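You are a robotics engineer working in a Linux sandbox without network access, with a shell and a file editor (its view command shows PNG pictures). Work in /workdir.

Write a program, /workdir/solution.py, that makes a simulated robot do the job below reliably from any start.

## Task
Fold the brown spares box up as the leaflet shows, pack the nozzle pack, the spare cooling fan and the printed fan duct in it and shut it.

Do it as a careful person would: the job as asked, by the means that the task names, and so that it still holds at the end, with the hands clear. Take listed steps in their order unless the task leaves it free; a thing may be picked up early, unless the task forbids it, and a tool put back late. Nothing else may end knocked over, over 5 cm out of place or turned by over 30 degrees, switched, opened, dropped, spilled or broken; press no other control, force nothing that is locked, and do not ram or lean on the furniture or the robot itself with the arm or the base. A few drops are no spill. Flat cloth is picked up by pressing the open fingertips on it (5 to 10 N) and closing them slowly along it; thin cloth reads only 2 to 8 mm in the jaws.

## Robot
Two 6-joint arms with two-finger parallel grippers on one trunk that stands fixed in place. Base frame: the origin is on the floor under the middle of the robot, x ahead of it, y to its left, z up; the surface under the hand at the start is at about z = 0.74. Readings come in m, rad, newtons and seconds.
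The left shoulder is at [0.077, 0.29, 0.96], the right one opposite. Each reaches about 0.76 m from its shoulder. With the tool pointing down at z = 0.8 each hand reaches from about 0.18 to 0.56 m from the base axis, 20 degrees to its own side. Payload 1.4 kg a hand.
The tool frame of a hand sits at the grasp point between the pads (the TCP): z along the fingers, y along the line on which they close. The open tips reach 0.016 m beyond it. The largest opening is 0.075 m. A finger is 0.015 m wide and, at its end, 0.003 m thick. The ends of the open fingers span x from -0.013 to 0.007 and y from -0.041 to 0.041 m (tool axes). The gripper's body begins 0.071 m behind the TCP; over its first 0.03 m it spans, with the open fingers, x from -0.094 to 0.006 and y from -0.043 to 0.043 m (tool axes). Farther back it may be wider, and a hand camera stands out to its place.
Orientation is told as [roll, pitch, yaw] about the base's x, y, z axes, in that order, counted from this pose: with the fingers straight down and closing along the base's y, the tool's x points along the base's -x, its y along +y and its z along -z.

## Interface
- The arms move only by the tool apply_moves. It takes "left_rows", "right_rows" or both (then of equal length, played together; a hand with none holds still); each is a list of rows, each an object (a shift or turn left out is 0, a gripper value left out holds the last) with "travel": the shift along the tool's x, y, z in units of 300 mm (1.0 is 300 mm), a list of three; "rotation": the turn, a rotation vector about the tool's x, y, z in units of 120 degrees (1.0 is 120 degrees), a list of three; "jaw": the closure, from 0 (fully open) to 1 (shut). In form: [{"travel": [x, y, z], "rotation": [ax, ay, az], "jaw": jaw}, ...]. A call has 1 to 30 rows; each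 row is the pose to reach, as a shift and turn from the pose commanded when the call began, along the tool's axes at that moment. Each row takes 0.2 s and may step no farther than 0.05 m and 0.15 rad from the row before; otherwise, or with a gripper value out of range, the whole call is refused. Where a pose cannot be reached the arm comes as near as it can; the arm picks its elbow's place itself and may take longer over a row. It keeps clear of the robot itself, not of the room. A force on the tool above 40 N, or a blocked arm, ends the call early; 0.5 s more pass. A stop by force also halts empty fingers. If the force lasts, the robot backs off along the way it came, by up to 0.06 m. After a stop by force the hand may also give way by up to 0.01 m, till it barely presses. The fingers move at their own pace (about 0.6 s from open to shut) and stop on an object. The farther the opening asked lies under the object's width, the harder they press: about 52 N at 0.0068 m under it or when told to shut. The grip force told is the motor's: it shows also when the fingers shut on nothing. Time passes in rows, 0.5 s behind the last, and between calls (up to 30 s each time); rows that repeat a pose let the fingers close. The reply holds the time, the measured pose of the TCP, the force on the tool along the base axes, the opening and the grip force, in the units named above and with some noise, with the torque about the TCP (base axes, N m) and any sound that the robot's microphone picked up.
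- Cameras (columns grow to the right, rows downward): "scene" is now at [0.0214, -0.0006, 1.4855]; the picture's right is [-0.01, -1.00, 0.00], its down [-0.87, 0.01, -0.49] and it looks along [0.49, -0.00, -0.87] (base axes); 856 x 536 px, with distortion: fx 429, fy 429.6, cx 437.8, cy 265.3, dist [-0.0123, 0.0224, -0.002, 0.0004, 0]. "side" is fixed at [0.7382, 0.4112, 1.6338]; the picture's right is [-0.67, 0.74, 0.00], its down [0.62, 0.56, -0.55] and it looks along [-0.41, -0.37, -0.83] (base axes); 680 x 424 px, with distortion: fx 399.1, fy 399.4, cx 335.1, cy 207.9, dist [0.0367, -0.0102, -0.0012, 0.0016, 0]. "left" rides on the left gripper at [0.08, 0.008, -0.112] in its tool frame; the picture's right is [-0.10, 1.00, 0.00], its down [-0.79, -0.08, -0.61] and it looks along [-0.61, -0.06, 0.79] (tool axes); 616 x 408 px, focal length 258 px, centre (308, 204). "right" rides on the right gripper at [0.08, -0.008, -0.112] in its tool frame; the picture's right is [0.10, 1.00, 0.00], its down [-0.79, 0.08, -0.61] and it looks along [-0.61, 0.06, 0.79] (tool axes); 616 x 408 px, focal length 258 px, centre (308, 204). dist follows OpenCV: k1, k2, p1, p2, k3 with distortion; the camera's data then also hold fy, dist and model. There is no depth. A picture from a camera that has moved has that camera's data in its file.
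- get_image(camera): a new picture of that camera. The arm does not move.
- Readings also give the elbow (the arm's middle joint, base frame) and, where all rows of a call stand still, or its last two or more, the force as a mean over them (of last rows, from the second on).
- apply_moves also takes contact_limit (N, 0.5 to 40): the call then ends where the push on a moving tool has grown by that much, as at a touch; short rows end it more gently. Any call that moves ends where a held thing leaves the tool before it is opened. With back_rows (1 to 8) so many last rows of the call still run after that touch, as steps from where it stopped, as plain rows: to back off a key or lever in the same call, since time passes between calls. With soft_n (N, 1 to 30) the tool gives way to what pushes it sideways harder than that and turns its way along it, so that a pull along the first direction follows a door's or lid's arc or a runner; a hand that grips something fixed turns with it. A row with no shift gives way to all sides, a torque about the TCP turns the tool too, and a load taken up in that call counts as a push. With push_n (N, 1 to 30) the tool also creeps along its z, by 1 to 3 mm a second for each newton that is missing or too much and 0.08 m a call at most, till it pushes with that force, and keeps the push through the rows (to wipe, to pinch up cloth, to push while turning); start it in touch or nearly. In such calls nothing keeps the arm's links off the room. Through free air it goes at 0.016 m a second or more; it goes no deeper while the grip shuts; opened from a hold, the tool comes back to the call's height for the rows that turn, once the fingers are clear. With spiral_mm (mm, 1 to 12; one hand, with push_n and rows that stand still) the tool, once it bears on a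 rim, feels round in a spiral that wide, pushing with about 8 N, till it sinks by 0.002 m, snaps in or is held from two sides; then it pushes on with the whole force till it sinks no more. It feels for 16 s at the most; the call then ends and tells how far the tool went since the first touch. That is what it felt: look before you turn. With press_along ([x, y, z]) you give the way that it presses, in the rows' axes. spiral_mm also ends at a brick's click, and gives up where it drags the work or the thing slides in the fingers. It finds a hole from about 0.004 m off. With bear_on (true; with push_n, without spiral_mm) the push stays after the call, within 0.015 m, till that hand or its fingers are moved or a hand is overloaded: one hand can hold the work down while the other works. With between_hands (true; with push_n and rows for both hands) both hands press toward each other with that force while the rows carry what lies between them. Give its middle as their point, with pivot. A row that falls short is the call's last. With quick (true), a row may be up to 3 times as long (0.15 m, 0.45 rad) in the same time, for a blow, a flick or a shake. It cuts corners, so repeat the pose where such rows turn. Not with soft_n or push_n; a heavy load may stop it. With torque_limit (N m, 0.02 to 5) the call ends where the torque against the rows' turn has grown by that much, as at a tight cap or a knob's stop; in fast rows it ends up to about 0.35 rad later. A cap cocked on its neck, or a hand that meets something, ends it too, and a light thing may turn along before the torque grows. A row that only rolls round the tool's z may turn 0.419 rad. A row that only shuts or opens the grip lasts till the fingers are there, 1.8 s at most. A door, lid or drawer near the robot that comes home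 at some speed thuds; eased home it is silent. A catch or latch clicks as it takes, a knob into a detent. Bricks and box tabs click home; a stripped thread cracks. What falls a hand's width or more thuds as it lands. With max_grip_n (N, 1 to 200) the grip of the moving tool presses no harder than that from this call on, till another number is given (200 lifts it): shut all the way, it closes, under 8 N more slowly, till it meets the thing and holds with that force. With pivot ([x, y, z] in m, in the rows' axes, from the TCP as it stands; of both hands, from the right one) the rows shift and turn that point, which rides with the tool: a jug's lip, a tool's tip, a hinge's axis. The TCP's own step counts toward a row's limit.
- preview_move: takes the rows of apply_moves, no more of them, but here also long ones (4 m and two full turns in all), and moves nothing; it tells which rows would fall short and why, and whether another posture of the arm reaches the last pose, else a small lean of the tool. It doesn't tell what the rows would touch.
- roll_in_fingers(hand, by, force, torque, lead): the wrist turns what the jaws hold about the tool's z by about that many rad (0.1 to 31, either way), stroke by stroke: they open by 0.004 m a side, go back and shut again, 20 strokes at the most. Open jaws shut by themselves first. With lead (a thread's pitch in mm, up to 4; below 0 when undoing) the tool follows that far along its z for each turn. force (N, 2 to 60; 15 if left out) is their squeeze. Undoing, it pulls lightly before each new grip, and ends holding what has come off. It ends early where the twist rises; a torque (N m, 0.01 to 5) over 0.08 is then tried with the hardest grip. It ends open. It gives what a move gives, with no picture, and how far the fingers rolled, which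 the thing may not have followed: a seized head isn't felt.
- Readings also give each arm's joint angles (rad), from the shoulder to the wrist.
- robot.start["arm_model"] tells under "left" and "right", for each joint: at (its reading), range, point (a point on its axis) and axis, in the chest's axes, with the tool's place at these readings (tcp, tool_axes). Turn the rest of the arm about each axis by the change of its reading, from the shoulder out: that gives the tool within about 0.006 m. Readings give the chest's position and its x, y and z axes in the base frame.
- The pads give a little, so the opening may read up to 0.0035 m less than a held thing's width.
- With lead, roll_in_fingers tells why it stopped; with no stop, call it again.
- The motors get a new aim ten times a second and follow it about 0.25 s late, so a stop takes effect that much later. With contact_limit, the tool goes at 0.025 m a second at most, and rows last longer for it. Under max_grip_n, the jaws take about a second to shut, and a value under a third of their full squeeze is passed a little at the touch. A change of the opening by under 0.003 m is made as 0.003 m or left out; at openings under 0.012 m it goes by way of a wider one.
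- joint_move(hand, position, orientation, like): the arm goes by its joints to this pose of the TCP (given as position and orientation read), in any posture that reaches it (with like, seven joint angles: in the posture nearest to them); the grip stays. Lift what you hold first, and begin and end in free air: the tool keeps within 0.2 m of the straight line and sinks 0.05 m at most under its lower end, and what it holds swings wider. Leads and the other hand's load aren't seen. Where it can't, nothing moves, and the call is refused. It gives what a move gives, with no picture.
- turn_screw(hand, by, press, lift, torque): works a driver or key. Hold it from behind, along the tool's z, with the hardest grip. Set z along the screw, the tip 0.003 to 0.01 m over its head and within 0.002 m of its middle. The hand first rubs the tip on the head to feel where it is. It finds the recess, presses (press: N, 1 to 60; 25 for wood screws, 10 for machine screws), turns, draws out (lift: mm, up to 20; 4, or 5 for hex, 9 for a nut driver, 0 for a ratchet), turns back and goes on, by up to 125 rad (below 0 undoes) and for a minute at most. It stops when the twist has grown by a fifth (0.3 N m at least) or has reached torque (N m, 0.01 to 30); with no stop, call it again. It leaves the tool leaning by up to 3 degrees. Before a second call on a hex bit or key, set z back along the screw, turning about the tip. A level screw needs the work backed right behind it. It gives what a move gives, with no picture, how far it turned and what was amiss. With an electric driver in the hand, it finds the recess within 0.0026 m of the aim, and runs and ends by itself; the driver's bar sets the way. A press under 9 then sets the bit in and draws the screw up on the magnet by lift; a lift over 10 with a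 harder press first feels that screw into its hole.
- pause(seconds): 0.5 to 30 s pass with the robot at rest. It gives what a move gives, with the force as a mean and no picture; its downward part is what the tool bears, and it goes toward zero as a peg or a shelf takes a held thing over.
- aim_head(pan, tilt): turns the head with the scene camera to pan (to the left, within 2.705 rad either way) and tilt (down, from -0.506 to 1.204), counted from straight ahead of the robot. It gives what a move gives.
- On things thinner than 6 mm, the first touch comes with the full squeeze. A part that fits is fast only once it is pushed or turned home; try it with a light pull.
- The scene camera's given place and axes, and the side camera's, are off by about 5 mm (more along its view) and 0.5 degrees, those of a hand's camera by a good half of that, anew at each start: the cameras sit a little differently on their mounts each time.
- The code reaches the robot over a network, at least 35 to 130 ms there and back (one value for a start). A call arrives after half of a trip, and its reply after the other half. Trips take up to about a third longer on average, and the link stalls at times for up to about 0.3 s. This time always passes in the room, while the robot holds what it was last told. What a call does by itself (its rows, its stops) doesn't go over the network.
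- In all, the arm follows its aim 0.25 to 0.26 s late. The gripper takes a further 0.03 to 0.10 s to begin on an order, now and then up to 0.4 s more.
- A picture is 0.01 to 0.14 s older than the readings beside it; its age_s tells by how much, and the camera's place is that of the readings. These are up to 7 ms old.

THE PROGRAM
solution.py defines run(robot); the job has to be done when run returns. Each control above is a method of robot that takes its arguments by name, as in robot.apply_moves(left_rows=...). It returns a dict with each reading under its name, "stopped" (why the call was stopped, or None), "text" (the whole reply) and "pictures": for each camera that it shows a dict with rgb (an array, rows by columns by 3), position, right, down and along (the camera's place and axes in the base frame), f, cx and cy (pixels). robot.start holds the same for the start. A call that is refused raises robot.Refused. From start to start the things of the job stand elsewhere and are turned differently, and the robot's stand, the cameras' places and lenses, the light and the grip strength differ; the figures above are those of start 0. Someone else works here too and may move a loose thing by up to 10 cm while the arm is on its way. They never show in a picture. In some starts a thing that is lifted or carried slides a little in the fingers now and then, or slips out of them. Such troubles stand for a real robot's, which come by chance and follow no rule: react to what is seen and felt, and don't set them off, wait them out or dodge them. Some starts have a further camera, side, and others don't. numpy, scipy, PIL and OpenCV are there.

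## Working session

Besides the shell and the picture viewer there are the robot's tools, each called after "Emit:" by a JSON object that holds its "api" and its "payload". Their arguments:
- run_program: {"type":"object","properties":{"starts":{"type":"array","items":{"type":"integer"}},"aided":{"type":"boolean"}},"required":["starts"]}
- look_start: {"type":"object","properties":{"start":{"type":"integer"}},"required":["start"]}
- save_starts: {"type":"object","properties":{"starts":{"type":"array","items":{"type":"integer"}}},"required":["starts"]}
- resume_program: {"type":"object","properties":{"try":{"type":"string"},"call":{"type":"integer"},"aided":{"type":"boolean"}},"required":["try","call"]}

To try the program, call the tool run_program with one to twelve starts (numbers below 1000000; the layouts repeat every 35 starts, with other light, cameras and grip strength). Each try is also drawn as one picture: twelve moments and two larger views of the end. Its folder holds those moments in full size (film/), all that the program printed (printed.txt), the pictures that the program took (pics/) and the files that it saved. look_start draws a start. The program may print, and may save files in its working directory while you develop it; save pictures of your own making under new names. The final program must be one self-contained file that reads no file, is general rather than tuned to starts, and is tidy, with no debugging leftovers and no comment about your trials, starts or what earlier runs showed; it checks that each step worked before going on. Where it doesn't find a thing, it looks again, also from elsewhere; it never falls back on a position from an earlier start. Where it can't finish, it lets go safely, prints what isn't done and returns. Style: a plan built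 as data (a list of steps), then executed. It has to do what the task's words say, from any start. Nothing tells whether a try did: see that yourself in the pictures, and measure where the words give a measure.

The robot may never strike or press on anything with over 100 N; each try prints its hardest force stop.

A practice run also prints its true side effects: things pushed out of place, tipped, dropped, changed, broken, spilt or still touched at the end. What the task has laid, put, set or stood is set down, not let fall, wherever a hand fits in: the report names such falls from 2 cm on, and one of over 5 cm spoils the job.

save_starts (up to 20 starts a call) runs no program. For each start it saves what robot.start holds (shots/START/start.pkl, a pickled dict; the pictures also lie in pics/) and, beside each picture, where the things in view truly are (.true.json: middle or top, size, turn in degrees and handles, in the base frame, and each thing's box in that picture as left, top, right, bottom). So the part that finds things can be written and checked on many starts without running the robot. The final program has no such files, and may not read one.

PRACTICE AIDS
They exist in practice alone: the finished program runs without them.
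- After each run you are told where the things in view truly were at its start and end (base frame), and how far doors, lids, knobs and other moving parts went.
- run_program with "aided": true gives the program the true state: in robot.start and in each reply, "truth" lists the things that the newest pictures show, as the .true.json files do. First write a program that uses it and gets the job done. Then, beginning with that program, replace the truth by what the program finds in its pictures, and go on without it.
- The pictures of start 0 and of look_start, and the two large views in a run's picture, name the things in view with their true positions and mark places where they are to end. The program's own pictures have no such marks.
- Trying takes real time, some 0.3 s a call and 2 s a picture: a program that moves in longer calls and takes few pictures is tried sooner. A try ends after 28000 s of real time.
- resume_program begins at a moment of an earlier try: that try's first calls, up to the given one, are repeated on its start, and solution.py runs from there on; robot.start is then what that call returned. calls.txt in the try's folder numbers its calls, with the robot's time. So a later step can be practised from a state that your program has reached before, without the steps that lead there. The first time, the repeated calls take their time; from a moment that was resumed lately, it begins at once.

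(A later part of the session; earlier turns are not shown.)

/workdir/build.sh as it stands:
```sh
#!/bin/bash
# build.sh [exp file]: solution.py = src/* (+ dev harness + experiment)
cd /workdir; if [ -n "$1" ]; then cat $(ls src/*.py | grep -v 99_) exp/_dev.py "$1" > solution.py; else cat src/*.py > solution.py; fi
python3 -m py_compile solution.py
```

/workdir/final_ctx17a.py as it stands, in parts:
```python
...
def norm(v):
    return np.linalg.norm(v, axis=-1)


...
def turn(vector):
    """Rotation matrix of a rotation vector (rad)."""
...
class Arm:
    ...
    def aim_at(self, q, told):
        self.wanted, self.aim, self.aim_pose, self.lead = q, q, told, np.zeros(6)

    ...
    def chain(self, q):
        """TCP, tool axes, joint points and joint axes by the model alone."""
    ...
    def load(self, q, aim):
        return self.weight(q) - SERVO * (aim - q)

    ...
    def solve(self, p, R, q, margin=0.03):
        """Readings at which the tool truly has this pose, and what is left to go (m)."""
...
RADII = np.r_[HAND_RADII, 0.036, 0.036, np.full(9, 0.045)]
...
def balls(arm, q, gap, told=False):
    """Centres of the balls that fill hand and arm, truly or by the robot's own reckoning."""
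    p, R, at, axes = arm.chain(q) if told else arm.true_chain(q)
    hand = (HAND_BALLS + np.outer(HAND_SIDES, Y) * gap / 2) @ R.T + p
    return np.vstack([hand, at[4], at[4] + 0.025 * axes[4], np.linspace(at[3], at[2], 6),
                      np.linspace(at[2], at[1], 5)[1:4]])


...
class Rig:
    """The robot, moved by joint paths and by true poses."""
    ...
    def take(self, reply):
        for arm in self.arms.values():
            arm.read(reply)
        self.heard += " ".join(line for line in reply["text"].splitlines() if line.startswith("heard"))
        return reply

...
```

View /workdir/runs/108_start223/film.png

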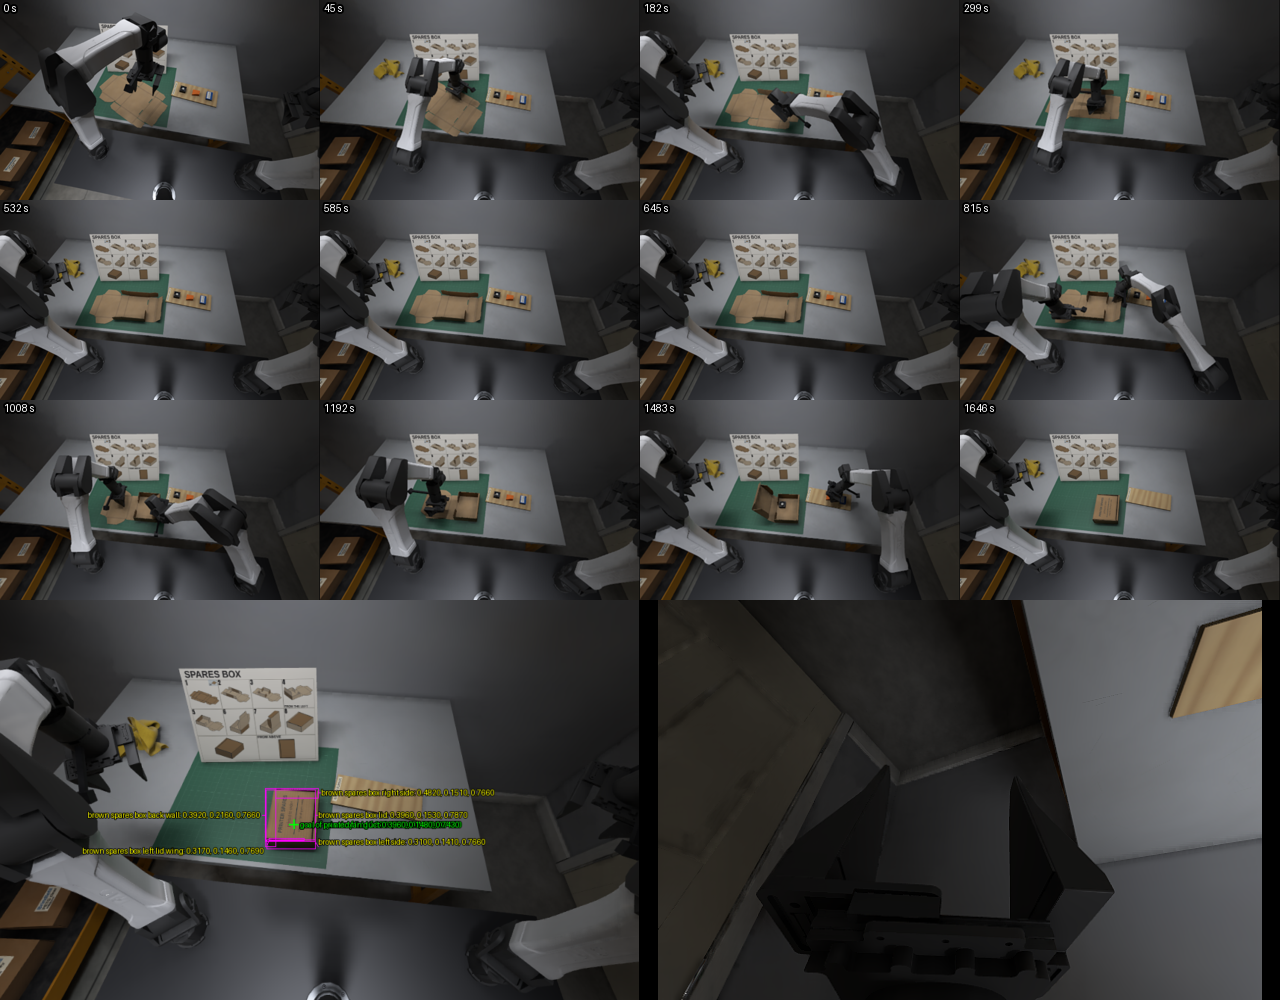

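```bash
cd /workdir && cat > exp/probe2.py <<'E'
def run(robot):
    print([l for l in robot.start["text"].split("\n") if not l.startswith(("chest","head","left_ft","right_ft","left_el","right_el"))])
    raise RuntimeError("probe only")
E
cp exp/probe2.py solution.py; sed -n '/^class Arm/,$p' src/20_arm.py | sed -n 1,200p
```

```text
class Arm:
    """Kinematics of one arm, as read and as it truly is."""

    def __init__(self, hand, start):
        model, chest = start["arm_model"][hand], np.array(start["chest position"], float)
        self.hand = hand
        self.rest = np.array(model["at"])[JOINTS]
        self.limits = np.array(model["range"])[JOINTS].T
        self.points = np.array(model["point"])[JOINTS] + chest
        self.axes = unit(np.array(model["axis"])[JOINTS])
        self.tcp, self.tool = np.array(model["tcp"]) + chest, squared_up(model["tool_axes"])
        self.skews = np.array([skew(a) for a in self.axes])
        self.errors = {name: np.zeros(6) for name in ERRORS}
        p, R = read_pose(start, hand)
        camera = Camera(start["pictures"][hand])
        self.eye, self.eye_axes = R.T @ (camera.p - p), R.T @ camera.R
        self.read(start)
        self.aim_at(self.q, self.told)
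        self.adrift = False          # a stop leaves the commanded pose known only roughly

    def read(self, reply):
        self.q = np.array(reply[self.hand + "_joint angles"])[JOINTS]
        self.told = read_pose(reply, self.hand)
        self.gap = reply[self.hand + "_finger_gap"]
        self.grip = reply[self.hand + "_grip_force"]
        self.force = np.array(reply[self.hand + "_contact_force"])

    def aim_at(self, q, told):
        self.wanted, self.aim, self.aim_pose, self.lead = q, q, told, np.zeros(6)

    def rows(self, path):
        """Rows that take the joints along the path, each aimed ahead by what its friction holds back."""
        (origin, axes), rows, self.aims = self.aim_pose, [], []
        for q, gap in path:
            self.lead = np.clip(self.lead + 2.5 * (q - self.wanted), -FRICTION, FRICTION)
            self.wanted, self.aim = q, np.clip(q + self.lead, self.limits[0] + 0.005, self.limits[1] - 0.005)
            p, R = self.aim_pose = self.chain(self.aim)[:2]
            self.aims.append((self.wanted, self.aim, self.aim_pose))
            rows.append({"travel": (axes.T @ (p - origin) / 0.3).tolist(),
                         "rotation": (rotvec(axes.T @ R) / np.radians(120)).tolist(),
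                         "jaw": float(np.clip(1 - gap / OPEN, 0, 1))})
        return rows

    def facing(self, bearing):
        """An easy posture with the arm turned this way (rad)."""
        here = np.arctan2(*np.cross(self.axes[1], Z)[1::-1])
        first = self.rest[0] + (bearing - here) * np.sign(self.axes[0, 2])
        return np.array([first, 0.4, 1.4, 1.3, 1.57, 0.0])

    def chain(self, q):
        """TCP, tool axes, joint points and joint axes by the model alone."""
        d = (q - self.rest)[:, None, None]
        steps = np.eye(3) + np.sin(d) * self.skews + (1 - np.cos(d)) * self.skews @ self.skews
        R, t, points, axes = np.eye(3), np.zeros(3), np.empty((6, 3)), np.empty((6, 3))
        for i in range(6):
            points[i], axes[i] = R @ self.points[i] + t, R @ self.axes[i]
            R = R @ steps[i]
            t = points[i] - R @ self.points[i]
        return R @ self.tcp + t, R @ self.tool, points, axes

    @staticmethod
    def jacobian(point, points, axes):
        r = point - points
        sweep = axes[:, [1, 2, 0]] * r[:, [2, 0, 1]] - axes[:, [2, 0, 1]] * r[:, [1, 2, 0]]
        return np.vstack([sweep.T, axes.T])

    def weight(self, q):
        """Torque of the arm's own weight on each joint."""
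        _, R, at, axes = self.chain(q)
        places = np.array([at[0], (at[1] + at[2]) / 2, (at[2] + at[3]) / 2, (at[3] + at[4]) / 2, at[5],
                           at[5] + 0.04 * R[:, 2]])
        weights = 9.81 * np.array([0, 1.47, 0.98, 0.47, 0.4, 0.6])
        borne = np.cumsum(weights[::-1])[::-1, None]
        lever = np.cumsum((places * weights[:, None])[::-1], 0)[::-1] - borne * at
        return axes[:, 1] * lever[:, 0] - axes[:, 0] * lever[:, 1]

    def load(self, q, aim):
        return self.weight(q) - SERVO * (aim - q)

    def slip(self, q, aim):
        """How far the links stand from their motors."""
        e = self.errors
        slack = BACKLASH * np.tanh((aim - q) / 0.002)
        return e["zero"] + e["play"] + (USUAL_FLEX + e["flex"]) * self.load(q, aim) - slack

    def true_chain(self, q, aim=None):
        p, R, points, axes = self.chain(q + self.slip(q, q if aim is None else aim))
        foot, tilt = self.points[0], turn(self.errors["foot"][3:])
        shift = foot + self.errors["foot"][:3]
        return tilt @ (p - foot) + shift, tilt @ R, (points - foot) @ tilt.T + shift, axes @ tilt.T

    def pose(self):
        return self.true_chain(self.q, self.aim)[:2]

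    def solve(self, p, R, q, margin=0.03):
        """Readings at which the tool truly has this pose, and what is left to go (m)."""
        foot, tilt = self.points[0], turn(self.errors["foot"][3:])
        p, R = tilt.T @ (p - foot - self.errors["foot"][:3]) + foot, tilt.T @ R
        low, high = self.limits[0] + margin, self.limits[1] - margin
        for _ in range(2):
            slip, last = self.slip(q, q), np.inf
            for _ in range(30):
                here, axes_here, points, axes = self.chain(q + slip)
                error = np.r_[p - here, 0.2 * rotvec(R @ axes_here.T)]
                left = norm(error)
                if left < 5e-5 or abs(last - left) < 1e-5:
                    break
                J = self.jacobian(here, points, axes) * np.array([1, 1, 1, 0.2, 0.2, 0.2])[:, None]
                step = damped(J, error)
                stuck = (q <= low) & (step < 0) | (q >= high) & (step > 0)
                if stuck.any():
                    step = damped(J * ~stuck, error)
                q, last = np.clip(q + step, low, high), left
            if left > 0.01:
                break
        return q, left

    def straining(self, q, point, force, torque):
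        """How far beyond q to aim so that the tool exerts this force at point, and this torque."""
        _, _, points, axes = self.true_chain(q)
        return self.jacobian(point, points, axes).T @ np.r_[force, torque] * (1 / SERVO + USUAL_FLEX)

    def stiffness(self, point):
        """Force per shift at a point of the tool."""
        J = self.jacobian(point, *self.true_chain(self.q)[2:])[:3]
        return np.linalg.inv(J * (1 / SERVO + USUAL_FLEX) @ J.T)
```

Emit:
{"api": "resume_program", "payload": {"try": "108_start223", "call": 93}}

```text
start 223: the program crashed; ended at 235 s after 0 calls; force stops 0; side effects: none; picture: runs/109_start223/film.png
truly, at the start (base frame, m): brown spares box middle [0.393, 0.241, 0.741], turned -25.0 degrees; nozzle pack middle [0.499, -0.198, 0.758], turned 173.0 degrees; brown spares box inside top [0.393, 0.242, 0.743], turned -25.0 degrees; spare cooling fan middle [0.521, -0.029, 0.759], turned 173.0 degrees; printed fan duct middle [0.51, -0.113, 0.759], turned 173.0 degrees; brown spares box wall top middle [0.341, 0.131, 0.741], turned to -0.0 degrees (shut 90.0, open 0.0); brown spares box inner wall middle [0.33, 0.106, 0.741], turned to 0.0 degrees (shut 90.0, open 0.0); brown spares box front wall middle [0.353, 0.156, 0.741], turned to -0.0 degrees (shut 90.0, open 0.0); brown spares box left front ear middle [0.252, 0.202, 0.741], turned to -0.0 degrees (shut 90.0, open 0.0); brown spares box left side middle [0.292, 0.288, 0.741], turned to -0.0 degrees (shut 90.0, open 0.0); brown spares box right front ear middle [0.453, 0.108, 0.741], turned to -0.0 degrees (shut 90.0, open 0.0); brown spares box right side middle [0.493, 0.194, 0.741], turned to -0.0 degrees (shut 90.0,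 open 0.0); brown spares box back wall middle [0.432, 0.326, 0.741], turned to -0.0 degrees (shut 90.0, open 0.0); brown spares box left back ear middle [0.332, 0.372, 0.741], turned to 0.0 degrees (shut 90.0, open 0.0); brown spares box right back ear middle [0.533, 0.278, 0.741], turned to 0.0 degrees (shut 90.0, open 0.0); brown spares box lid middle [0.47, 0.406, 0.741], turned to -0.0 degrees (shut 90.0, open 0.0)
truly, at the end (base frame, m): brown spares box middle [0.415, 0.245, 0.742], turned -1.0 degrees; nozzle pack middle [0.499, -0.198, 0.758], turned 173.0 degrees; brown spares box inside top [0.415, 0.246, 0.743], turned -1.0 degrees; spare cooling fan middle [0.521, -0.029, 0.759], turned 173.0 degrees; printed fan duct middle [0.51, -0.113, 0.759], turned 173.0 degrees; brown spares box left side middle [0.31, 0.246, 0.758], turned to 42.9 degrees (shut 90.0, open 0.0); brown spares box left back ear middle [0.312, 0.339, 0.758], turned to 0.0 degrees (shut 90.0, open 0.0); brown spares box left front ear middle [0.31, 0.151, 0.758], turned to 0.3 degrees (shut 90.0, open 0.0); brown spares box front wall middle [0.414, 0.151, 0.742], turned to 0.2 degrees (shut 90.0, open 0.0); brown spares box back wall middle [0.416, 0.339, 0.742], turned to 0.0 degrees (shut 90.0, open 0.0); brown spares box wall top middle [0.414, 0.123, 0.742], turned to -0.0 degrees (shut 90.0, open 0.0); brown spares box inner wall middle [0.413, 0.096, 0.742], turned to -0.0 degrees (shut 90.0, open 0.0); brown spares box right side middle [0.507, 0.244, 0.766], turned to 77.9 degrees (shut 90.0, open 0.0); brown spares box left lid wing middle [0.317, 0.431, 0.742], turned to 0.1 degrees (shut 90.0, open 0.0); brown spares box lid middle [0.417, 0.427, 0.742], turned to -0.0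 degrees (shut 90.0, open 0.0); brown spares box right back ear middle [0.512, 0.336, 0.764], turned to -10.0 degrees (shut 90.0, open 0.0)
truly, parts that move: brown spares box wall top turns from 90 (shut) to 0 (open) degrees: -0 at the start, -0 to -0 on the way, -0 at the end; brown spares box inner wall turns from 90 (shut) to 0 (open) degrees: 0 at the start, 0 to 0 on the way, -0 at the end; brown spares box front wall turns from 90 (shut) to 0 (open) degrees: -0 at the start, -0 to 0.4 on the way, 0.2 at the end; brown spares box left front ear turns from 90 (shut) to 0 (open) degrees: -0 at the start, -0 to 0.3 on the way, 0.3 at the end; brown spares box left side turns from 90 (shut) to 0 (open) degrees: -0 at the start, -0 to 81.3 on the way, 42.9 at the end; brown spares box right front ear turns from 90 (shut) to 0 (open) degrees: -0 at the start, -25.7 to -0 on the way, -9.9 at the end; brown spares box right side turns from 90 (shut) to 0 (open) degrees: -0 at the start, -0 to 145.3 on the way, 77.9 at the end; brown spares box back wall turns from 90 (shut) to 0 (open) degrees: -0 at the start, -0.3 to -0 on the way, 0 at the end
['t: 235.4', 'left_position: [0.3168, 0.2496, 0.7681]', 'left_orientation: [0.855, -0.045, 1.585]', 'left_contact_force: [0.6, -0.5, -1.6]', 'left_finger_gap: 0.0393', 'left_grip_force: 0.1', 'left_joint angles: [0.026, 1.042, 0.0, 1.487, 1.47, 1.571, 1.632]', 'left hand out of reach, approached as far as the arm can: row 2 (row 2: joint 4 at its end (1 is at the shoulder); short by 0.026 m and 0.07 rad)', 'right_position: [0.3253, -0.4964, 0.9871]', 'right_orientation: [0.007, -0.211, -0.557]', 'right_contact_force: [-1.0, -0.2, 1.3]', 'right_finger_gap: 0.0749', 'right_grip_force: 0.1', 'right_joint angles: [-0.639, 0.195,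 0.0, 1.567, 1.169, 1.546, -0.08]', "left joints allow a turn about the tool's z of: [0.349, -0.349]", 'stops so far: 1']
Traceback (most recent call last):
  File "solution.py", line 3, in run
    raise RuntimeError("probe only")
RuntimeError: probe only
```

```bash
cd /workdir && sed -n 54,226p src/60_fold.py; grep -n "FRICTION =\|SERVO =" src/*.py; python3 -c "
import pickle;s=pickle.load(open('shots/0/start.pkl','rb'));print(s['arm_model']['left']['range'])"
```

```text
    def plan_pinch(self, hand, name, length, start, insets, peak, places, leans):
        """The way of pinching that gets the panel farthest: inset, place along the crease, finger, pitch, lean."""
        ways, touching = [], moved_by(name)
        for inset, along, inner, pitch in product(insets, places, (1, -1), (0, -15, -30)):
            pose = partial(self.pinch_pose, Crease(self.box, name, along), inset, inner, pitch)
            for lean in leans:
                course = pinch_course(length, start, inset, lean, peak)
                rows = course[:-1:8] + course[-1:]
                wide = pose((0, rows[0][1], rows[0][2] + 12), 22, 0.3 * (start < 9))
                ease = self.ease(hand, [wide] + [pose(row, 22) for row in rows], touching)
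                if ease:
                    score = min(course[-1][0], peak) + 40 * min(ease, 0.3) - abs(pitch) / 5 - abs(along) / 20
                    score -= 15 * self.tried.count((name, round(start / 15), inner, pitch))
                    ways.append((score - abs(inset - insets[0]) / 3, inset, along, inner, pitch, lean))
                    break
        if not ways:
            raise OutOfReach(f"the {hand} arm does not reach the {name}")
        return max(ways)[1:]

    @staticmethod
    def pinch_pose(crease, inset, inner, pitch, row, press=0.0, share=0.0, brace=0.0):
        """The hand presses (N), with a share of that on the outer finger, and braces inward so as not to slip."""
        angle, lean, gap = row
        force = -press * (crease.up + np.interp(angle, (80, 120), (0, brace)) * crease.out)
        return Pose(crease.at(-inset, 0, 1.4), crease.astride(90 + lean, inner, pitch), min(gap / 1000, OPEN), inner,
                    force, np.cross(crease.way(lean) * share * gap / 1000, force))

    def pinch(self, hand, name, length, peak, insets, places=(0,), steepest=60):
        """One stroke that bends a panel up from card that lies on the table; returns the angle reached."""
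        start = max(0.0, self.box[name])
        leans = [lean for lean in (60, 50, 45, 40, 35, 30, 25, 20) if lean <= min(steepest, 45 if start < 9 else 60)]
        inset, along, inner, pitch, lean = self.plan_pinch(hand, name, length, start, insets, peak, places, leans)
        course = pinch_course(length, start, inset, lean, peak)
        brace = min(0.3, 0.1 * sum(way[0] == name and way[1] > 4 for way in self.tried))
        self.tried.append((name, round(start / 15), inner, pitch))
        log('  pinch',name,f'start {start:.0f} inset {inset:.0f} b{brace:.1f}',along,inner,pitch,lean,np.round(course[-1]))

        def pose(row, *load):
            return self.pinch_pose(crease, inset, inner, pitch, row, *load, brace=brace)

        def extent(box):
            alike = [panel for panel in moved_by(name) if abs(AXIS[INDEX[panel]] @ AXIS[INDEX[name]]) > 0.5]
            corners = np.vstack([box.corners(panel) for panel in alike])
            return ((corners - crease.origin) @ np.column_stack([crease.out, crease.up])).max(0) * 1000

        crease = Crease(self.box, name, along)
        width, height = extent(self.box)
        wide = (*course[0][:2], max(course[0][2], inset + width) + 12)
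        aside = crease.out * max(0, wide[2] - 75) / 1000
        over = crease.up * (height + 22) / 1000 + aside
        self.go(hand, pose(wide).changed(over))
        self.look(hand)
        crease = Crease(self.box, name, along)
        flat = 0.2 * (start < 9)
        self.belief.unsettle(name)
        self.follow(0.005, **{hand: [pose(wide).changed(over), pose(wide).changed(0.005 * crease.up + aside),
                                     pose(wide).changed(0.003 * crease.up), pose(wide).changed(-0.001 * crease.up),
                                     pose(wide, 22, 1.5 * flat)]})
        self.follow(0.002, 10, 0.006, **{hand: [pose(course[0], 22, flat)] * 3})
        trace('bite',self,hand)
        rest, lean = rest_angle(course[-1][0]), course[-1][1]
        width, height = extent(self.box.folded(**{name: rest}))
        loose = (rest, 0.4 * lean, min(74, inset + max(width, 0) + 14))
        away = pose(loose).changed(crease.up * (max(height, length) + 15) / 1000)
        try:
            self.follow(0.006, 10, 0.005, **{hand: [pose(row, 22) for row in course[2:-1:3] + course[-1:]]})
            trace('bent',self,hand)
            self.wait(SETTING)
            eased = (0, lean, max(course[-1][2] + 6, 1000 * self.arms[hand].gap + 2))
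            self.follow(**{hand: [pose(eased, 15), pose(loose, 12), pose(loose), away]})
        except Setback:
            eased = self.goal[hand].by(inner).changed(0.004 * crease.up, gap=OPEN)
            self.follow(**{hand: [eased, away.changed(0.01 * Z, gap=OPEN)]})
        trace('off',self,hand)
        self.belief.loosen(0.006, 2)
        if course[-1][0] > 130:
            self.belief.expect(10, **{ear: self.box[ear] for ear in moved_by(name)[1:]})
        return course[-1][0]

    def raise_panel(self, hand, name, length, rest, enough, inside=(3, 45), beyond=10, **options):
        """Pinch a panel up till it stays at an angle of enough or more, aiming at rest."""
        for _ in range(8):
            start = max(0.0, self.box[name])
            if start >= enough:
                return
            beyond += 6 * (start > enough - 12)
            inset = inside[0] if start < 9 else np.clip(63 - length * cos(start), *inside)
            insets = [inset] + [inset - less for less in (8, 16) if inset - less > inside[0]]
            peak = peak_for(rest) + beyond if rest < 92 or start > 50 else 105
            peak = self.pinch(hand, name, length, peak, insets, **options)
            self.gauge(hand, name, min(start, 60), max(start, rest_angle(peak - 0.8 * beyond)))
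        if self.box[name] < enough:
            raise Setback(f"the {name} does not stay up")

    def grip_card(self, hand, wide, shut):
        """Move in on a panel with the fingers apart and shut them on its faces."""
        self.follow(0.005, **{hand: [wide.changed(-0.03 * wide.R[:, 2]), wide]})
        self.follow(0.004, **{hand: [shut] * 3})
        trace('grip %.1f' % (self.arms[hand].gap*1e3),self,hand)
        if not 0.0007 < self.arms[hand].gap < 0.005:
            raise Setback("the fingers have missed the card")

    def ear_pose(self, name, angle, grip, gap, upright=False):
        """The hand with an ear between its pads; they right a side that sags."""
        side = "side" + name[-1]
        box = self.box.folded(**{name: angle, side: 88 if upright else max(self.box[side], 82)})
        return held(box, name, *grip, gap)

    def plan_ear(self, hand, name, peak, holds):
        """The grip on an ear's faces that turns it farthest, its angles and the arm's postures."""
        sx, sy = np.sign(PIVOT[INDEX[name], :2])
        ways, start = [], self.box[name]
        for pitch, flip in product((0, 12, -12, 24, -24), (1, -1)):
            grip = (sx * 117, sy * 106), 90 + 90 * sx + pitch, flip
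            for first in start + np.array([0, 12, 24, 30, 36]):
                angles = np.linspace(first, peak, int((peak - first) / 8) + 2)
                poses = [self.ear_pose(name, angle, grip, CARD) for angle in angles]
                postures, margins = self.rehearse(hand, poses, moved_by(name))
                if len(postures) > 2:
                    room = min(self.plan_pin(OTHER[hand], *holds, postures[::3])[0], 0.3)
                    angles = angles[:len(postures)]
                    score = angles[-1] + 20 * min(margins[-1], 0.3) - (first - start) / 4 - abs(pitch) / 5
                    ways.append((score + 30 * room + 1000 * min(room, 0), -len(ways), grip, angles, postures))
                    break
        if not ways:
            raise OutOfReach(f"the {hand} arm does not reach the {name}")
        return max(ways)[2:]

    def bend_ear(self, hand, name, peak):
        """Grip an ear by its faces and turn it inward while the other hand holds the box; returns the angle reached."""
        side, sx = "side" + name[-1], np.sign(PIVOT[INDEX[name], 0])
        holds = [(-sx * 55, -92, 1.4), (-sx * 72, -100, 1.4)], (-35, -45, -20)

        def pose(angle, gap=0.0, back=0.0, upright=True):
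            there = self.ear_pose(name, angle, grip, gap, upright)
            return there.changed(-back * there.R[:, 2], force=-2 * Z * (upright and not gap))

        for _ in range(3):
            start = self.box[name]
            grip, angles, postures = self.plan_ear(hand, name, peak, holds)
            log('  bend',name,fm(np.hstack(grip)),np.round(angles[[0,-1]]))
            wide = min(0.028 + (angles[0] - start) / 900 + max(0, 82 - self.box[side]) / 600, OPEN)
            self.go(hand, pose(angles[0], wide, 0.035, False))
            self.look(hand, suspects=[name])
            if abs(self.box[name] - start) < 7:
                break
        self.pin(OTHER[hand], holds[0], 10, holds[1], postures[::3])
        self.look(hand)
        self.grip_card(hand, pose(angles[0], wide, upright=False), pose(angles[0], upright=False))
        self.belief.unsettle(name)
        self.follow(**{hand: [pose(angle) for angle in angles]})
        trace('bent',self,'lr')
        if self.arms[hand].gap < 0.0007:
            raise Slipped(f"the {name} has left the fingers")
        self.wait(SETTING)
        rest = max(rest_angle(angles[-1]), angles[0])
        self.follow(**{hand: [pose(angle) for angle in np.linspace(angles[-1], rest, 6)]})
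        self.follow(**{hand: [pose(rest, 0.024)] * 3 + [pose(rest, 0.024, 0.035)]})
        self.unpin(OTHER[hand])
        self.park(OTHER[hand])
        trace('off',self,hand)
        self.belief.loosen(0.005, 2, 3)
        return angles[-1]

    def fold_ear(self, hand, name):
        side = "side" + name[-1]
        if all(self.box[ear] < 20 for ear in moved_by(side)[1:]):
            self.raise_panel(hand, side, 49.2, 89, 78, beyond=0, places=(0, 20, -20))
        for _ in range(4):
            rest = max(self.box[name], rest_angle(self.bend_ear(hand, name, peak_for(92))))
            if self.gauge(hand, name, rest - 17, rest) > 82:
                return
        raise Setback(f"the {name} does not stay in")
src/20_arm.py:4:SERVO = np.array([80, 80, 80, 10, 10, 10.0])      # N m per rad
src/20_arm.py:17:FRICTION = np.array([0.0032, 0.0062, 0.0055, 0.004, 0.0038, 0.0038])    # rad by which a joint trails
[[-2.58309, 3.01942], [-1.53589, 2.05949], [0.0, 0.0], [0.03491, 3.05433], [-1.53589, 1.53589], [0.03491, 3.10669], [-2.05949, 2.05949]]
```

Emit:
{"api": "resume_program", "payload": {"try": "108_start223", "call": 91}}

```text
start 223: the program crashed; ended at 233 s after 0 calls; force stops 0; side effects: spares box is still touched; spares box left side is still touched; picture: runs/110_start223/film.png
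truly, at the start (base frame, m): brown spares box middle [0.393, 0.241, 0.741], turned -25.0 degrees; nozzle pack middle [0.499, -0.198, 0.758], turned 173.0 degrees; brown spares box inside top [0.393, 0.242, 0.743], turned -25.0 degrees; spare cooling fan middle [0.521, -0.029, 0.759], turned 173.0 degrees; printed fan duct middle [0.51, -0.113, 0.759], turned 173.0 degrees; brown spares box wall top middle [0.341, 0.131, 0.741], turned to -0.0 degrees (shut 90.0, open 0.0); brown spares box inner wall middle [0.33, 0.106, 0.741], turned to 0.0 degrees (shut 90.0, open 0.0); brown spares box front wall middle [0.353, 0.156, 0.741], turned to -0.0 degrees (shut 90.0, open 0.0); brown spares box left front ear middle [0.252, 0.202, 0.741], turned to -0.0 degrees (shut 90.0, open 0.0); brown spares box left side middle [0.292, 0.288, 0.741], turned to -0.0 degrees (shut 90.0, open 0.0); brown spares box right front ear middle [0.453, 0.108, 0.741], turned to -0.0 degrees (shut 90.0, open 0.0); brown spares box right side middle [0.493, 0.194, 0.741], turned to -0.0 degrees (shut 90.0, open 0.0); brown spares box back wall middle [0.432, 0.326, 0.741], turned to -0.0 degrees (shut 90.0, open 0.0); brown spares box left back ear middle [0.332, 0.372, 0.741], turned to 0.0 degrees (shut 90.0, open 0.0); brown spares box right back ear middle [0.533, 0.278, 0.741], turned to 0.0 degrees (shut 90.0, open 0.0); brown spares box lid middle [0.47, 0.406, 0.741], turned to -0.0 degrees (shut 90.0, open 0.0)
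truly, at the end (base frame, m): brown spares box middle [0.407, 0.246, 0.741], turned -1.0 degrees; nozzle pack middle [0.499, -0.198, 0.758], turned 173.0 degrees; brown spares box inside top [0.407, 0.248, 0.743], turned -1.0 degrees; spare cooling fan middle [0.521, -0.029, 0.759], turned 173.0 degrees; printed fan duct middle [0.51, -0.113, 0.759], turned 173.0 degrees; brown spares box left side middle [0.317, 0.247, 0.766], turned to 81.3 degrees (shut 90.0, open 0.0); brown spares box left back ear middle [0.318, 0.34, 0.766], turned to 0.0 degrees (shut 90.0, open 0.0); brown spares box left front ear middle [0.316, 0.152, 0.766], turned to 0.3 degrees (shut 90.0, open 0.0); brown spares box front wall middle [0.406, 0.152, 0.742], turned to 0.3 degrees (shut 90.0, open 0.0); brown spares box back wall middle [0.408, 0.34, 0.741], turned to 0.0 degrees (shut 90.0, open 0.0); brown spares box wall top middle [0.406, 0.124, 0.742], turned to -0.0 degrees (shut 90.0, open 0.0); brown spares box inner wall middle [0.406, 0.097, 0.742], turned to -0.0 degrees (shut 90.0, open 0.0); brown spares box right side middle [0.499, 0.245, 0.766], turned to 78.0 degrees (shut 90.0, open 0.0); brown spares box left lid wing middle [0.309, 0.432, 0.742], turned to 0.1 degrees (shut 90.0, open 0.0); brown spares box right back ear middle [0.505, 0.338, 0.764], turned to -10.0 degrees (shut 90.0, open 0.0); brown spares box lid middle [0.409, 0.428, 0.742], turned to -0.0 degrees (shut 90.0, open 0.0)
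truly, parts that move: brown spares box wall top turns from 90 (shut) to 0 (open) degrees: -0 at the start, -0 to -0 on the way, -0 at the end; brown spares box inner wall turns from 90 (shut) to 0 (open) degrees: 0 at the start, 0 to 0 on the way, -0 at the end; brown spares box front wall turns from 90 (shut) to 0 (open) degrees: -0 at the start, -0 to 0.4 on the way, 0.3 at the end; brown spares box left front ear turns from 90 (shut) to 0 (open) degrees: -0 at the start, -0 to 0.3 on the way, 0.3 at the end; brown spares box left side turns from 90 (shut) to 0 (open) degrees: -0 at the start, -0 to 81.3 on the way, 81.3 at the end; brown spares box right front ear turns from 90 (shut) to 0 (open) degrees: -0 at the start, -25.7 to -0 on the way, -9.9 at the end; brown spares box right side turns from 90 (shut) to 0 (open) degrees: -0 at the start, -0 to 145.3 on the way, 78 at the end; brown spares box back wall turns from 90 (shut) to 0 (open) degrees: -0 at the start, -0.3 to -0 on the way, 0 at the end
['t: 233.1', 'left_position: [0.3211, 0.251, 0.7543]', 'left_orientation: [0.838, -0.077, 1.595]', 'left_contact_force: [-6.0, -1.3, 24.3]', 'left_finger_gap: 0.0416', 'left_grip_force: 6.5', 'left_joint angles: [0.028, 1.07, 0.0, 1.473, 1.438, 1.583, 1.662]', 'right_position: [0.3253, -0.4962, 0.9872]', 'right_orientation: [0.009, -0.211, -0.557]', 'right_contact_force: [0.4, -1.1, 1.9]', 'right_finger_gap: 0.0749', 'right_grip_force: 0.1', 'right_joint angles: [-0.639, 0.194, 0.0, 1.567, 1.169, 1.545, -0.08]', "left joints allow a turn about the tool's z of: [3.84, -0.175]"]
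Traceback (most recent call last):
  File "solution.py", line 3, in run
    raise RuntimeError("probe only")
RuntimeError: probe only
```

Emit:
{"api": "resume_program", "payload": {"try": "108_start223", "call": 198}}

```text
start 223: the program crashed; ended at 517 s after 0 calls; force stops 0; side effects: none; picture: runs/111_start223/film.png
truly, at the start (base frame, m): brown spares box middle [0.393, 0.241, 0.741], turned -25.0 degrees; nozzle pack middle [0.499, -0.198, 0.758], turned 173.0 degrees; brown spares box inside top [0.393, 0.242, 0.743], turned -25.0 degrees; spare cooling fan middle [0.521, -0.029, 0.759], turned 173.0 degrees; printed fan duct middle [0.51, -0.113, 0.759], turned 173.0 degrees; brown spares box wall top middle [0.341, 0.131, 0.741], turned to -0.0 degrees (shut 90.0, open 0.0); brown spares box inner wall middle [0.33, 0.106, 0.741], turned to 0.0 degrees (shut 90.0, open 0.0); brown spares box front wall middle [0.353, 0.156, 0.741], turned to -0.0 degrees (shut 90.0, open 0.0); brown spares box left front ear middle [0.252, 0.202, 0.741], turned to -0.0 degrees (shut 90.0, open 0.0); brown spares box left side middle [0.292, 0.288, 0.741], turned to -0.0 degrees (shut 90.0, open 0.0); brown spares box right front ear middle [0.453, 0.108, 0.741], turned to -0.0 degrees (shut 90.0, open 0.0); brown spares box right side middle [0.493, 0.194, 0.741], turned to -0.0 degrees (shut 90.0, open 0.0); brown spares box back wall middle [0.432, 0.326, 0.741], turned to -0.0 degrees (shut 90.0, open 0.0); brown spares box left back ear middle [0.332, 0.372, 0.741], turned to 0.0 degrees (shut 90.0, open 0.0); brown spares box right back ear middle [0.533, 0.278, 0.741], turned to 0.0 degrees (shut 90.0, open 0.0); brown spares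 box lid middle [0.47, 0.406, 0.741], turned to -0.0 degrees (shut 90.0, open 0.0)
truly, at the end (base frame, m): brown spares box middle [0.407, 0.216, 0.742], turned 1.0 degrees; nozzle pack middle [0.499, -0.198, 0.758], turned 173.0 degrees; brown spares box inside top [0.407, 0.218, 0.743], turned 1.0 degrees; spare cooling fan middle [0.521, -0.029, 0.759], turned 173.0 degrees; printed fan duct middle [0.51, -0.113, 0.759], turned 173.0 degrees; brown spares box right front ear middle [0.502, 0.123, 0.766], turned to -11.8 degrees (shut 90.0, open 0.0); brown spares box inner wall middle [0.409, 0.076, 0.76], turned to 48.4 degrees (shut 90.0, open 0.0); brown spares box right side middle [0.495, 0.217, 0.766], turned to 87.2 degrees (shut 90.0, open 0.0); brown spares box wall top middle [0.408, 0.095, 0.742], turned to 1.1 degrees (shut 90.0, open 0.0); brown spares box front wall middle [0.408, 0.123, 0.741], turned to 0.0 degrees (shut 90.0, open 0.0); brown spares box left front ear middle [0.349, 0.151, 0.768], turned to 92.0 degrees (shut 90.0, open 0.0); brown spares box right back ear middle [0.499, 0.31, 0.766], turned to -11.9 degrees (shut 90.0, open 0.0); brown spares box left side middle [0.319, 0.215, 0.766], turned to 86.1 degrees (shut 90.0, open 0.0); spares order board middle [0.511, -0.108, 0.744], turned 173.0 degrees; brown spares box back wall middle [0.406, 0.31, 0.742], turned to -0.1 degrees (shut 90.0, open 0.0); brown spares box left back ear middle [0.315, 0.308, 0.766], turned to -4.7 degrees (shut 90.0, open 0.0)
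truly, parts that move: brown spares box wall top turns from 90 (shut) to 0 (open) degrees: -0 at the start, -0.5 to 5.3 on the way, 1.1 at the end; brown spares box inner wall turns from 90 (shut) to 0 (open) degrees: 0 at the start, 0 to 84.6 on the way, 48.4 at the end; brown spares box front wall turns from 90 (shut) to 0 (open) degrees: -0 at the start, -0.2 to 0.4 on the way, 0 at the end; brown spares box left front ear turns from 90 (shut) to 0 (open) degrees: -0 at the start, -18.3 to 154.4 on the way, 92 at the end; brown spares box left side turns from 90 (shut) to 0 (open) degrees: -0 at the start, -0 to 144.5 on the way, 86.1 at the end; brown spares box right front ear turns from 90 (shut) to 0 (open) degrees: -0 at the start, -27.8 to -0 on the way, -11.8 at the end; brown spares box right side turns from 90 (shut) to 0 (open) degrees: -0 at the start, -0 to 148 on the way, 87.2 at the end; brown spares box back wall turns from 90 (shut) to 0 (open) degrees: -0 at the start, -0.6 to 0.1 on the way, -0.1 at the end
['t: 516.6', 'left_position: [0.4986, 0.1049, 0.9296]', 'left_orientation: [-0.045, 0.026, 1.632]', 'left_contact_force: [0.4, -0.6, 0.3]', 'left_finger_gap: 0.0561', 'left_grip_force: 0.1', 'left_joint angles: [0.332, 0.737, 0.0, 1.025, 1.33, 1.564, 1.965]', 'right_position: [0.3369, 0.0613, 1.0543]', 'right_orientation: [-0.421, -0.232, 2.257]', 'right_contact_force: [-2.5, -2.0, -0.2]', 'right_finger_gap: 0.0145', 'right_grip_force: 0.1', 'right_joint angles: [0.976, 0.375, 0.0, 1.145, 1.152, 1.487, -1.21]', "right joints allow a turn about the tool's z of: [3.316, -0.698]", 'stops so far: 1']
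Traceback (most recent call last):
  File "solution.py", line 3, in run
    raise RuntimeError("probe only")
RuntimeError: probe only
```

```bash
cd /workdir && grep -n "self.wait(\|self.take(\|self.robot\." src/*.py; cat src/45_room.py
```

```text
src/30_vision.py:51:        cells = np.moveaxis(np.indices(self.robot.shape)[::-1], 0, -1)
src/30_vision.py:52:        covered = hidden(self.p, self.p + self.rays((cells + 0.5) * CELL)).reshape(self.robot.shape)
src/50_rig.py:76:            reply = self.take(self.robot.apply_moves(**rows, **options))
src/50_rig.py:153:        self.take(self.robot.pause(seconds=seconds))
src/50_rig.py:231:            self.take(self.robot.joint_move(hand=hand, position=p.tolist(), orientation=angles.tolist(),
src/50_rig.py:256:        camera = Camera(self.robot.get_image(camera=name)["pictures"][name], self.gains[name])
src/55_survey.py:37:                self.take(self.robot.aim_head(pan=glance[0], tilt=glance[1]))
src/60_fold.py:121:            self.wait(SETTING)
src/60_fold.py:208:        self.wait(SETTING)
src/60_fold.py:400:        self.wait(1)
src/60_fold.py:404:        self.wait(3)
src/60_fold.py:462:            self.wait(2)
src/60_fold.py:525:        self.wait(SETTING)
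src/60_fold.py:574:        self.wait(SETTING)
src/60_fold.py:643:        self.wait(SETTING)
src/90_plan.py:112:        with suppress(Setback, self.robot.Refused):
src/90_plan.py:115:        with suppress(Setback, self.robot.Refused):
# ---------------------------------------------------------------- keeping clear

def hand_balls():
    """Balls that fill the hand: centre with the jaws shut, side that it opens to, radius."""
    rows = []
    for depth in (0.0015, 0.007, 0.013, 0.020, 0.027, 0.035, 0.044, 0.054, 0.064, 0.074):
        r = np.interp(depth, (0, 0.026, 0.046, 0.066), (0.003, 0.007, 0.015, 0.024)) / 2
        for x in np.linspace(0.007 - r, r - 0.005 - 0.93 * depth, 2 + int(depth / 0.016)):
            rows += [(x, side * r, REACH - depth, side, r) for side in (-1, 1)]
    rows += [(x, y, -0.087, 0, 0.017) for x in (-0.079, -0.056, -0.032, -0.009) for y in (-0.03, 0, 0.03)]
    rows += [(-0.044, 0, -0.115, 0, 0.033), (-0.044, 0, -0.15, 0, 0.033)]
    rows += [(0.08, 0, -0.112, 0, 0.022), (0.045, 0, -0.122, 0, 0.012), (0.015, 0, -0.122, 0, 0.012)]
    rows = np.array(rows)
    return rows[:, :3], rows[:, 3], rows[:, 4]


HAND_BALLS, HAND_SIDES, HAND_RADII = hand_balls()
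RADII = np.r_[HAND_RADII, 0.036, 0.036, np.full(9, 0.045)]
FINGER_BALLS = np.r_[HAND_SIDES != 0, np.zeros(11, bool)]


def balls(arm, q, gap, told=False):
    """Centres of the balls that fill hand and arm, truly or by the robot's own reckoning."""
    p, R, at, axes = arm.chain(q) if told else arm.true_chain(q)
    hand = (HAND_BALLS + np.outer(HAND_SIDES, Y) * gap / 2) @ R.T + p
    return np.vstack([hand, at[4], at[4] + 0.025 * axes[4], np.linspace(at[3], at[2], 6),
                      np.linspace(at[2], at[1], 5)[1:4]])


def block_distance(points, middle, axes, half):
    beyond = abs((points - middle) @ axes) - half
    return norm(np.maximum(beyond, 0)) + np.minimum(beyond.max(-1), 0)


TRUNK = np.array([-0.037, 0, 0.437]), np.eye(3), np.array([0.2, 0.42, 0.437])
LEAFLET_SIZE, LEAFLET_LEAN = np.array([0.006, 0.42, 0.297]), 30


def leaflet_block(x, y, yaw):
    """The leaflet, from the middle of its foot."""
    axes = about(Z, yaw) @ about(Y, LEAFLET_LEAN)
    return np.array([x, y, TABLE]) + axes[:, 2] * LEAFLET_SIZE[2] / 2, axes, LEAFLET_SIZE / 2


class Room:
    """What the arms have to keep clear of."""

    def __init__(self, arms):
        self.arms, self.blocks = arms, {"trunk": TRUNK}
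        self.dice = np.random.default_rng(0)
        self.laden = None      # the hand that holds a spare
        self.spacing = 0.012   # room that the robot wants between its arms

    def apart(self, hand, q, gap, others, strain=0.0):
        """Least room to the other arm in these (readings, gap); the robot's own check goes by where an arm is aimed."""
        arm, other, rooms = self.arms[hand], self.arms[OTHER[hand]], []
        for told, aim, wanted in ((False, q, 0.015), (True, q + strain, self.spacing)):
            points = balls(arm, aim, gap, told)[:, None]
            rooms += [(norm(points - balls(other, *state, told)) - RADII - RADII[:, None]).min() - wanted
                      for state in others]
        return min(rooms)

    def clearance(self, hand, q, gap, box=None):
        """Least room round the arm; without a box, the fingers may touch the table."""
        points = balls(self.arms[hand], q, gap)
        room = points[:, 2] - TABLE + (FINGER_BALLS if box is None else 0)
        for block in self.blocks.values():
            room = np.minimum(room, block_distance(points, *block))
        if box is not None:
            room = np.minimum(room, box.distance(points))
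        return (room - RADII).min()

    def route(self, hand, first, last, gap, box, margin):
        """Postures that lead from first to last through free air, or None."""
        arm, other = self.arms[hand], self.arms[OTHER[hand]]

        def room_at(q):
            return min(self.clearance(hand, q, gap, box), self.apart(hand, q, gap, [(other.q, other.gap)]))

        def free(a, b):
            for share in self.dice.permutation(np.linspace(0, 1, int(abs(b - a).max() / 0.03) + 2)):
                q = a + (b - a) * share
                wanted = min(margin, *(room + 0.03 * abs(q - end).max() for room, end in zip(ends, (first, last))))
                if room_at(q) < wanted:
                    return False
            return True

        def raised(q, lift):
            p, R = arm.true_chain(q)[:2]
            return arm.solve(p + lift, R, q, 0.15)[0]

        def exits(end):
            homeward = unit(arm.points[0] * Y)
            for attempt in range(120):
                aside = 0.05 * (self.dice.normal(size=3) + homeward * (attempt % 3)) * (attempt > 4)
                q = raised(end, Z * (0.04 + 0.02 * (attempt % 7)) + aside)
                if free(end, q):
                    yield q

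        ends = [room_at(q) - 0.002 for q in (first, last)]
        if free(first, last):
            return [last]
        for attempt, a, b in zip(range(60), exits(first), exits(last)):
            for middle in [(a + b) / 2] + [raised((a + b) / 2, self.dice.normal(0.05 * Z, 0.06))] * (attempt > 4):
                if free(a, middle) and free(middle, b):
                    return [a, middle, b, last]
        return None

    def hides(self, eye, points):
        """Which points an arm hides from the eye."""
        hidden = np.zeros(len(points), bool)
        length = norm(points - eye)
        rays = (points - eye) / length[:, None]
        for hand, arm in self.arms.items():
            centres = np.vstack([balls(arm, arm.q, arm.gap), arm.pose()[0]]) - eye
            radii = np.r_[RADII, arm.gap / 2 * (hand == self.laden)]
            ahead = rays @ centres.T
            inside = norm(centres) ** 2 - ahead ** 2 < (1.2 * radii + 0.004 * (radii > 0)) ** 2
            hidden |= (inside & (ahead > radii) & (ahead < length[:, None]) & (norm(centres) > 1.6 * radii)
                       & (norm(centres) > 0.045)).any(1)
        return hidden
```

```bash
cd /workdir && cat > exp/pv.py <<'E'
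def run(robot):
    import pickle
    print([l for l in robot.start["text"].split("\n") if "joint angles" in l or "short" in l or "gap" in l or "_position" in l])
    rig = Rig(robot)
    arm, other = rig.arms["right"], rig.arms["left"]
    q0 = arm.q.copy()
    p, R = arm.chain(q0)[:2]
    p = p + (0, -0.02, 0.0)
    q1 = arm.solve(p, R, q0)[0]
    p, R = arm.chain(q1)[:2]
    angles = Rotation.from_matrix(R @ np.diag([-1.0, 1.0, -1.0])).as_euler("xyz")
    rig.take(robot.joint_move(hand="right", position=p.tolist(), orientation=angles.tolist(), like=np.insert(q1, 2, 0).tolist()))
    rng = np.random.default_rng(0); data = []
    while len(data) < 260:
        pp, RR = arm.chain(q0)[:2]
        q, s = arm.solve(pp + rng.normal(size=3) * (0.04, 0.04, 0.05) + (0, 0.02, -0.06), RR @ turn(rng.normal(size=3) * (0.2, 0.2, 0.6)), q0, 0.1)
        if s > 0.001: continue
        D = norm(balls(arm, q, arm.gap, True)[:, None] - balls(other, other.q, other.gap, True)) - RADII - RADII[:, None]
        if not -0.005 < D.min() < 0.05: continue
        arm.aim_at(q1, (p, R)); arm.wanted = q
        rows = arm.rows([(q, arm.gap)])
        t = robot.preview_move(right_rows=rows)["text"]
        if len(data) < 2 or ("other arm" in t and not any("other arm" in d[1] for d in data)): print(t[:400])
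        data.append((q, t, D))
    pickle.dump((data, other.q, other.gap, arm.gap, robot.start["arm_model"]), open("pv.pkl", "wb"))
    raise RuntimeError("probe only")
E
./build.sh exp/pv.py
```

```text
(no output)
```

Emit:
{"api": "resume_program", "payload": {"try": "108_start223", "call": 196}}

```text
start 223: the program crashed; ended at 504 s after 0 calls; force stops 0; side effects: none; picture: runs/112_start223/film.png
truly, at the start (base frame, m): brown spares box middle [0.393, 0.241, 0.741], turned -25.0 degrees; nozzle pack middle [0.499, -0.198, 0.758], turned 173.0 degrees; brown spares box inside top [0.393, 0.242, 0.743], turned -25.0 degrees; spare cooling fan middle [0.521, -0.029, 0.759], turned 173.0 degrees; printed fan duct middle [0.51, -0.113, 0.759], turned 173.0 degrees; brown spares box wall top middle [0.341, 0.131, 0.741], turned to -0.0 degrees (shut 90.0, open 0.0); brown spares box inner wall middle [0.33, 0.106, 0.741], turned to 0.0 degrees (shut 90.0, open 0.0); brown spares box front wall middle [0.353, 0.156, 0.741], turned to -0.0 degrees (shut 90.0, open 0.0); brown spares box left front ear middle [0.252, 0.202, 0.741], turned to -0.0 degrees (shut 90.0, open 0.0); brown spares box left side middle [0.292, 0.288, 0.741], turned to -0.0 degrees (shut 90.0, open 0.0); brown spares box right front ear middle [0.453, 0.108, 0.741], turned to -0.0 degrees (shut 90.0, open 0.0); brown spares box right side middle [0.493, 0.194, 0.741], turned to -0.0 degrees (shut 90.0, open 0.0); brown spares box back wall middle [0.432, 0.326, 0.741], turned to -0.0 degrees (shut 90.0, open 0.0); brown spares box left back ear middle [0.332, 0.372, 0.741], turned to 0.0 degrees (shut 90.0, open 0.0); brown spares box right back ear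 middle [0.533, 0.278, 0.741], turned to 0.0 degrees (shut 90.0, open 0.0); brown spares box lid middle [0.47, 0.406, 0.741], turned to -0.0 degrees (shut 90.0, open 0.0)
truly, at the end (base frame, m): brown spares box middle [0.407, 0.216, 0.742], turned 1.0 degrees; brown spares box inside top [0.407, 0.218, 0.743], turned 1.0 degrees; spare cooling fan middle [0.521, -0.029, 0.759], turned 173.0 degrees; printed fan duct middle [0.51, -0.113, 0.759], turned 173.0 degrees; brown spares box right front ear middle [0.502, 0.123, 0.766], turned to -11.8 degrees (shut 90.0, open 0.0); brown spares box inner wall middle [0.409, 0.076, 0.76], turned to 48.4 degrees (shut 90.0, open 0.0); brown spares box wall top middle [0.408, 0.095, 0.742], turned to 1.1 degrees (shut 90.0, open 0.0); brown spares box front wall middle [0.408, 0.123, 0.741], turned to 0.0 degrees (shut 90.0, open 0.0); brown spares box right side middle [0.495, 0.217, 0.766], turned to 87.2 degrees (shut 90.0, open 0.0); brown spares box left front ear middle [0.349, 0.151, 0.768], turned to 92.0 degrees (shut 90.0, open 0.0); brown spares box right back ear middle [0.499, 0.31, 0.766], turned to -11.9 degrees (shut 90.0, open 0.0); brown spares box left side middle [0.319, 0.215, 0.766], turned to 86.1 degrees (shut 90.0, open 0.0); spares order board middle [0.511, -0.108, 0.744], turned 173.0 degrees; brown spares box back wall middle [0.406, 0.31, 0.742], turned to -0.1 degrees (shut 90.0, open 0.0); brown spares box left back ear middle [0.315, 0.308, 0.766], turned to -4.7 degrees (shut 90.0, open 0.0); box leaflet middle [0.714, 0.324, 0.873], turned -83.0 degrees
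truly, parts that move: brown spares box wall top turns from 90 (shut) to 0 (open) degrees: -0 at the start, -0.5 to 5.3 on the way, 1.1 at the end; brown spares box inner wall turns from 90 (shut) to 0 (open) degrees: 0 at the start, 0 to 84.6 on the way, 48.4 at the end; brown spares box front wall turns from 90 (shut) to 0 (open) degrees: -0 at the start, -0.2 to 0.4 on the way, 0 at the end; brown spares box left front ear turns from 90 (shut) to 0 (open) degrees: -0 at the start, -18.3 to 154.4 on the way, 92 at the end; brown spares box left side turns from 90 (shut) to 0 (open) degrees: -0 at the start, -0 to 144.5 on the way, 86.1 at the end; brown spares box right front ear turns from 90 (shut) to 0 (open) degrees: -0 at the start, -27.8 to -0 on the way, -11.8 at the end; brown spares box right side turns from 90 (shut) to 0 (open) degrees: -0 at the start, -0 to 148 on the way, 87.2 at the end; brown spares box back wall turns from 90 (shut) to 0 (open) degrees: -0 at the start, -0.6 to 0.1 on the way, -0.1 at the end
['left_position: [0.4964, 0.1019, 0.8283]', 'left_finger_gap: 0.0416', 'left_joint angles: [0.34, 0.798, 0.0, 1.325, 0.97, 1.567, 1.97]', 'right_position: [0.3305, 0.0845, 0.955]', 'right_finger_gap: 0.0', 'right_joint angles: [1.016, 0.396, 0.0, 1.513, 0.763, 1.489, -1.222]', 'right hand out of reach, approached as far as the arm can: row 9 (row 9: the arm would meet the other arm; short by 0.011 m and 0.035 rad)']
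Traceback (most recent call last):
  File "solution.py", line 2618, in run
    rig = Rig(robot)
  File "solution.py", line 1098, in __init__
    self.arms = {hand: Arm(hand, robot.start) for hand in HANDS}
                       ~~~^^^^^^^^^^^^^^^^^^^
  File "solution.py", line 291, in __init__
    camera = Camera(start["pictures"][hand])
                    ~~~~~~~~~~~~~~~~~^^^^^^
KeyError: 'left'
```

```bash
cd /workdir && sed -i 's/^    rig = Rig(robot)/    for c in ("left","right","scene"): robot.start["pictures"][c] = robot.get_image(camera=c)["pictures"][c]\n    if "arm_model" not in robot.start: robot.start["arm_model"] = pickle.load(open("\/workdir\/shots\/0\/start.pkl","rb"))["arm_model"]\n    rig = Rig(robot)/' exp/pv.py && grep -n "arm_model" exp/_dev.py; ./build.sh exp/pv.py
```

```text
(no output)
```

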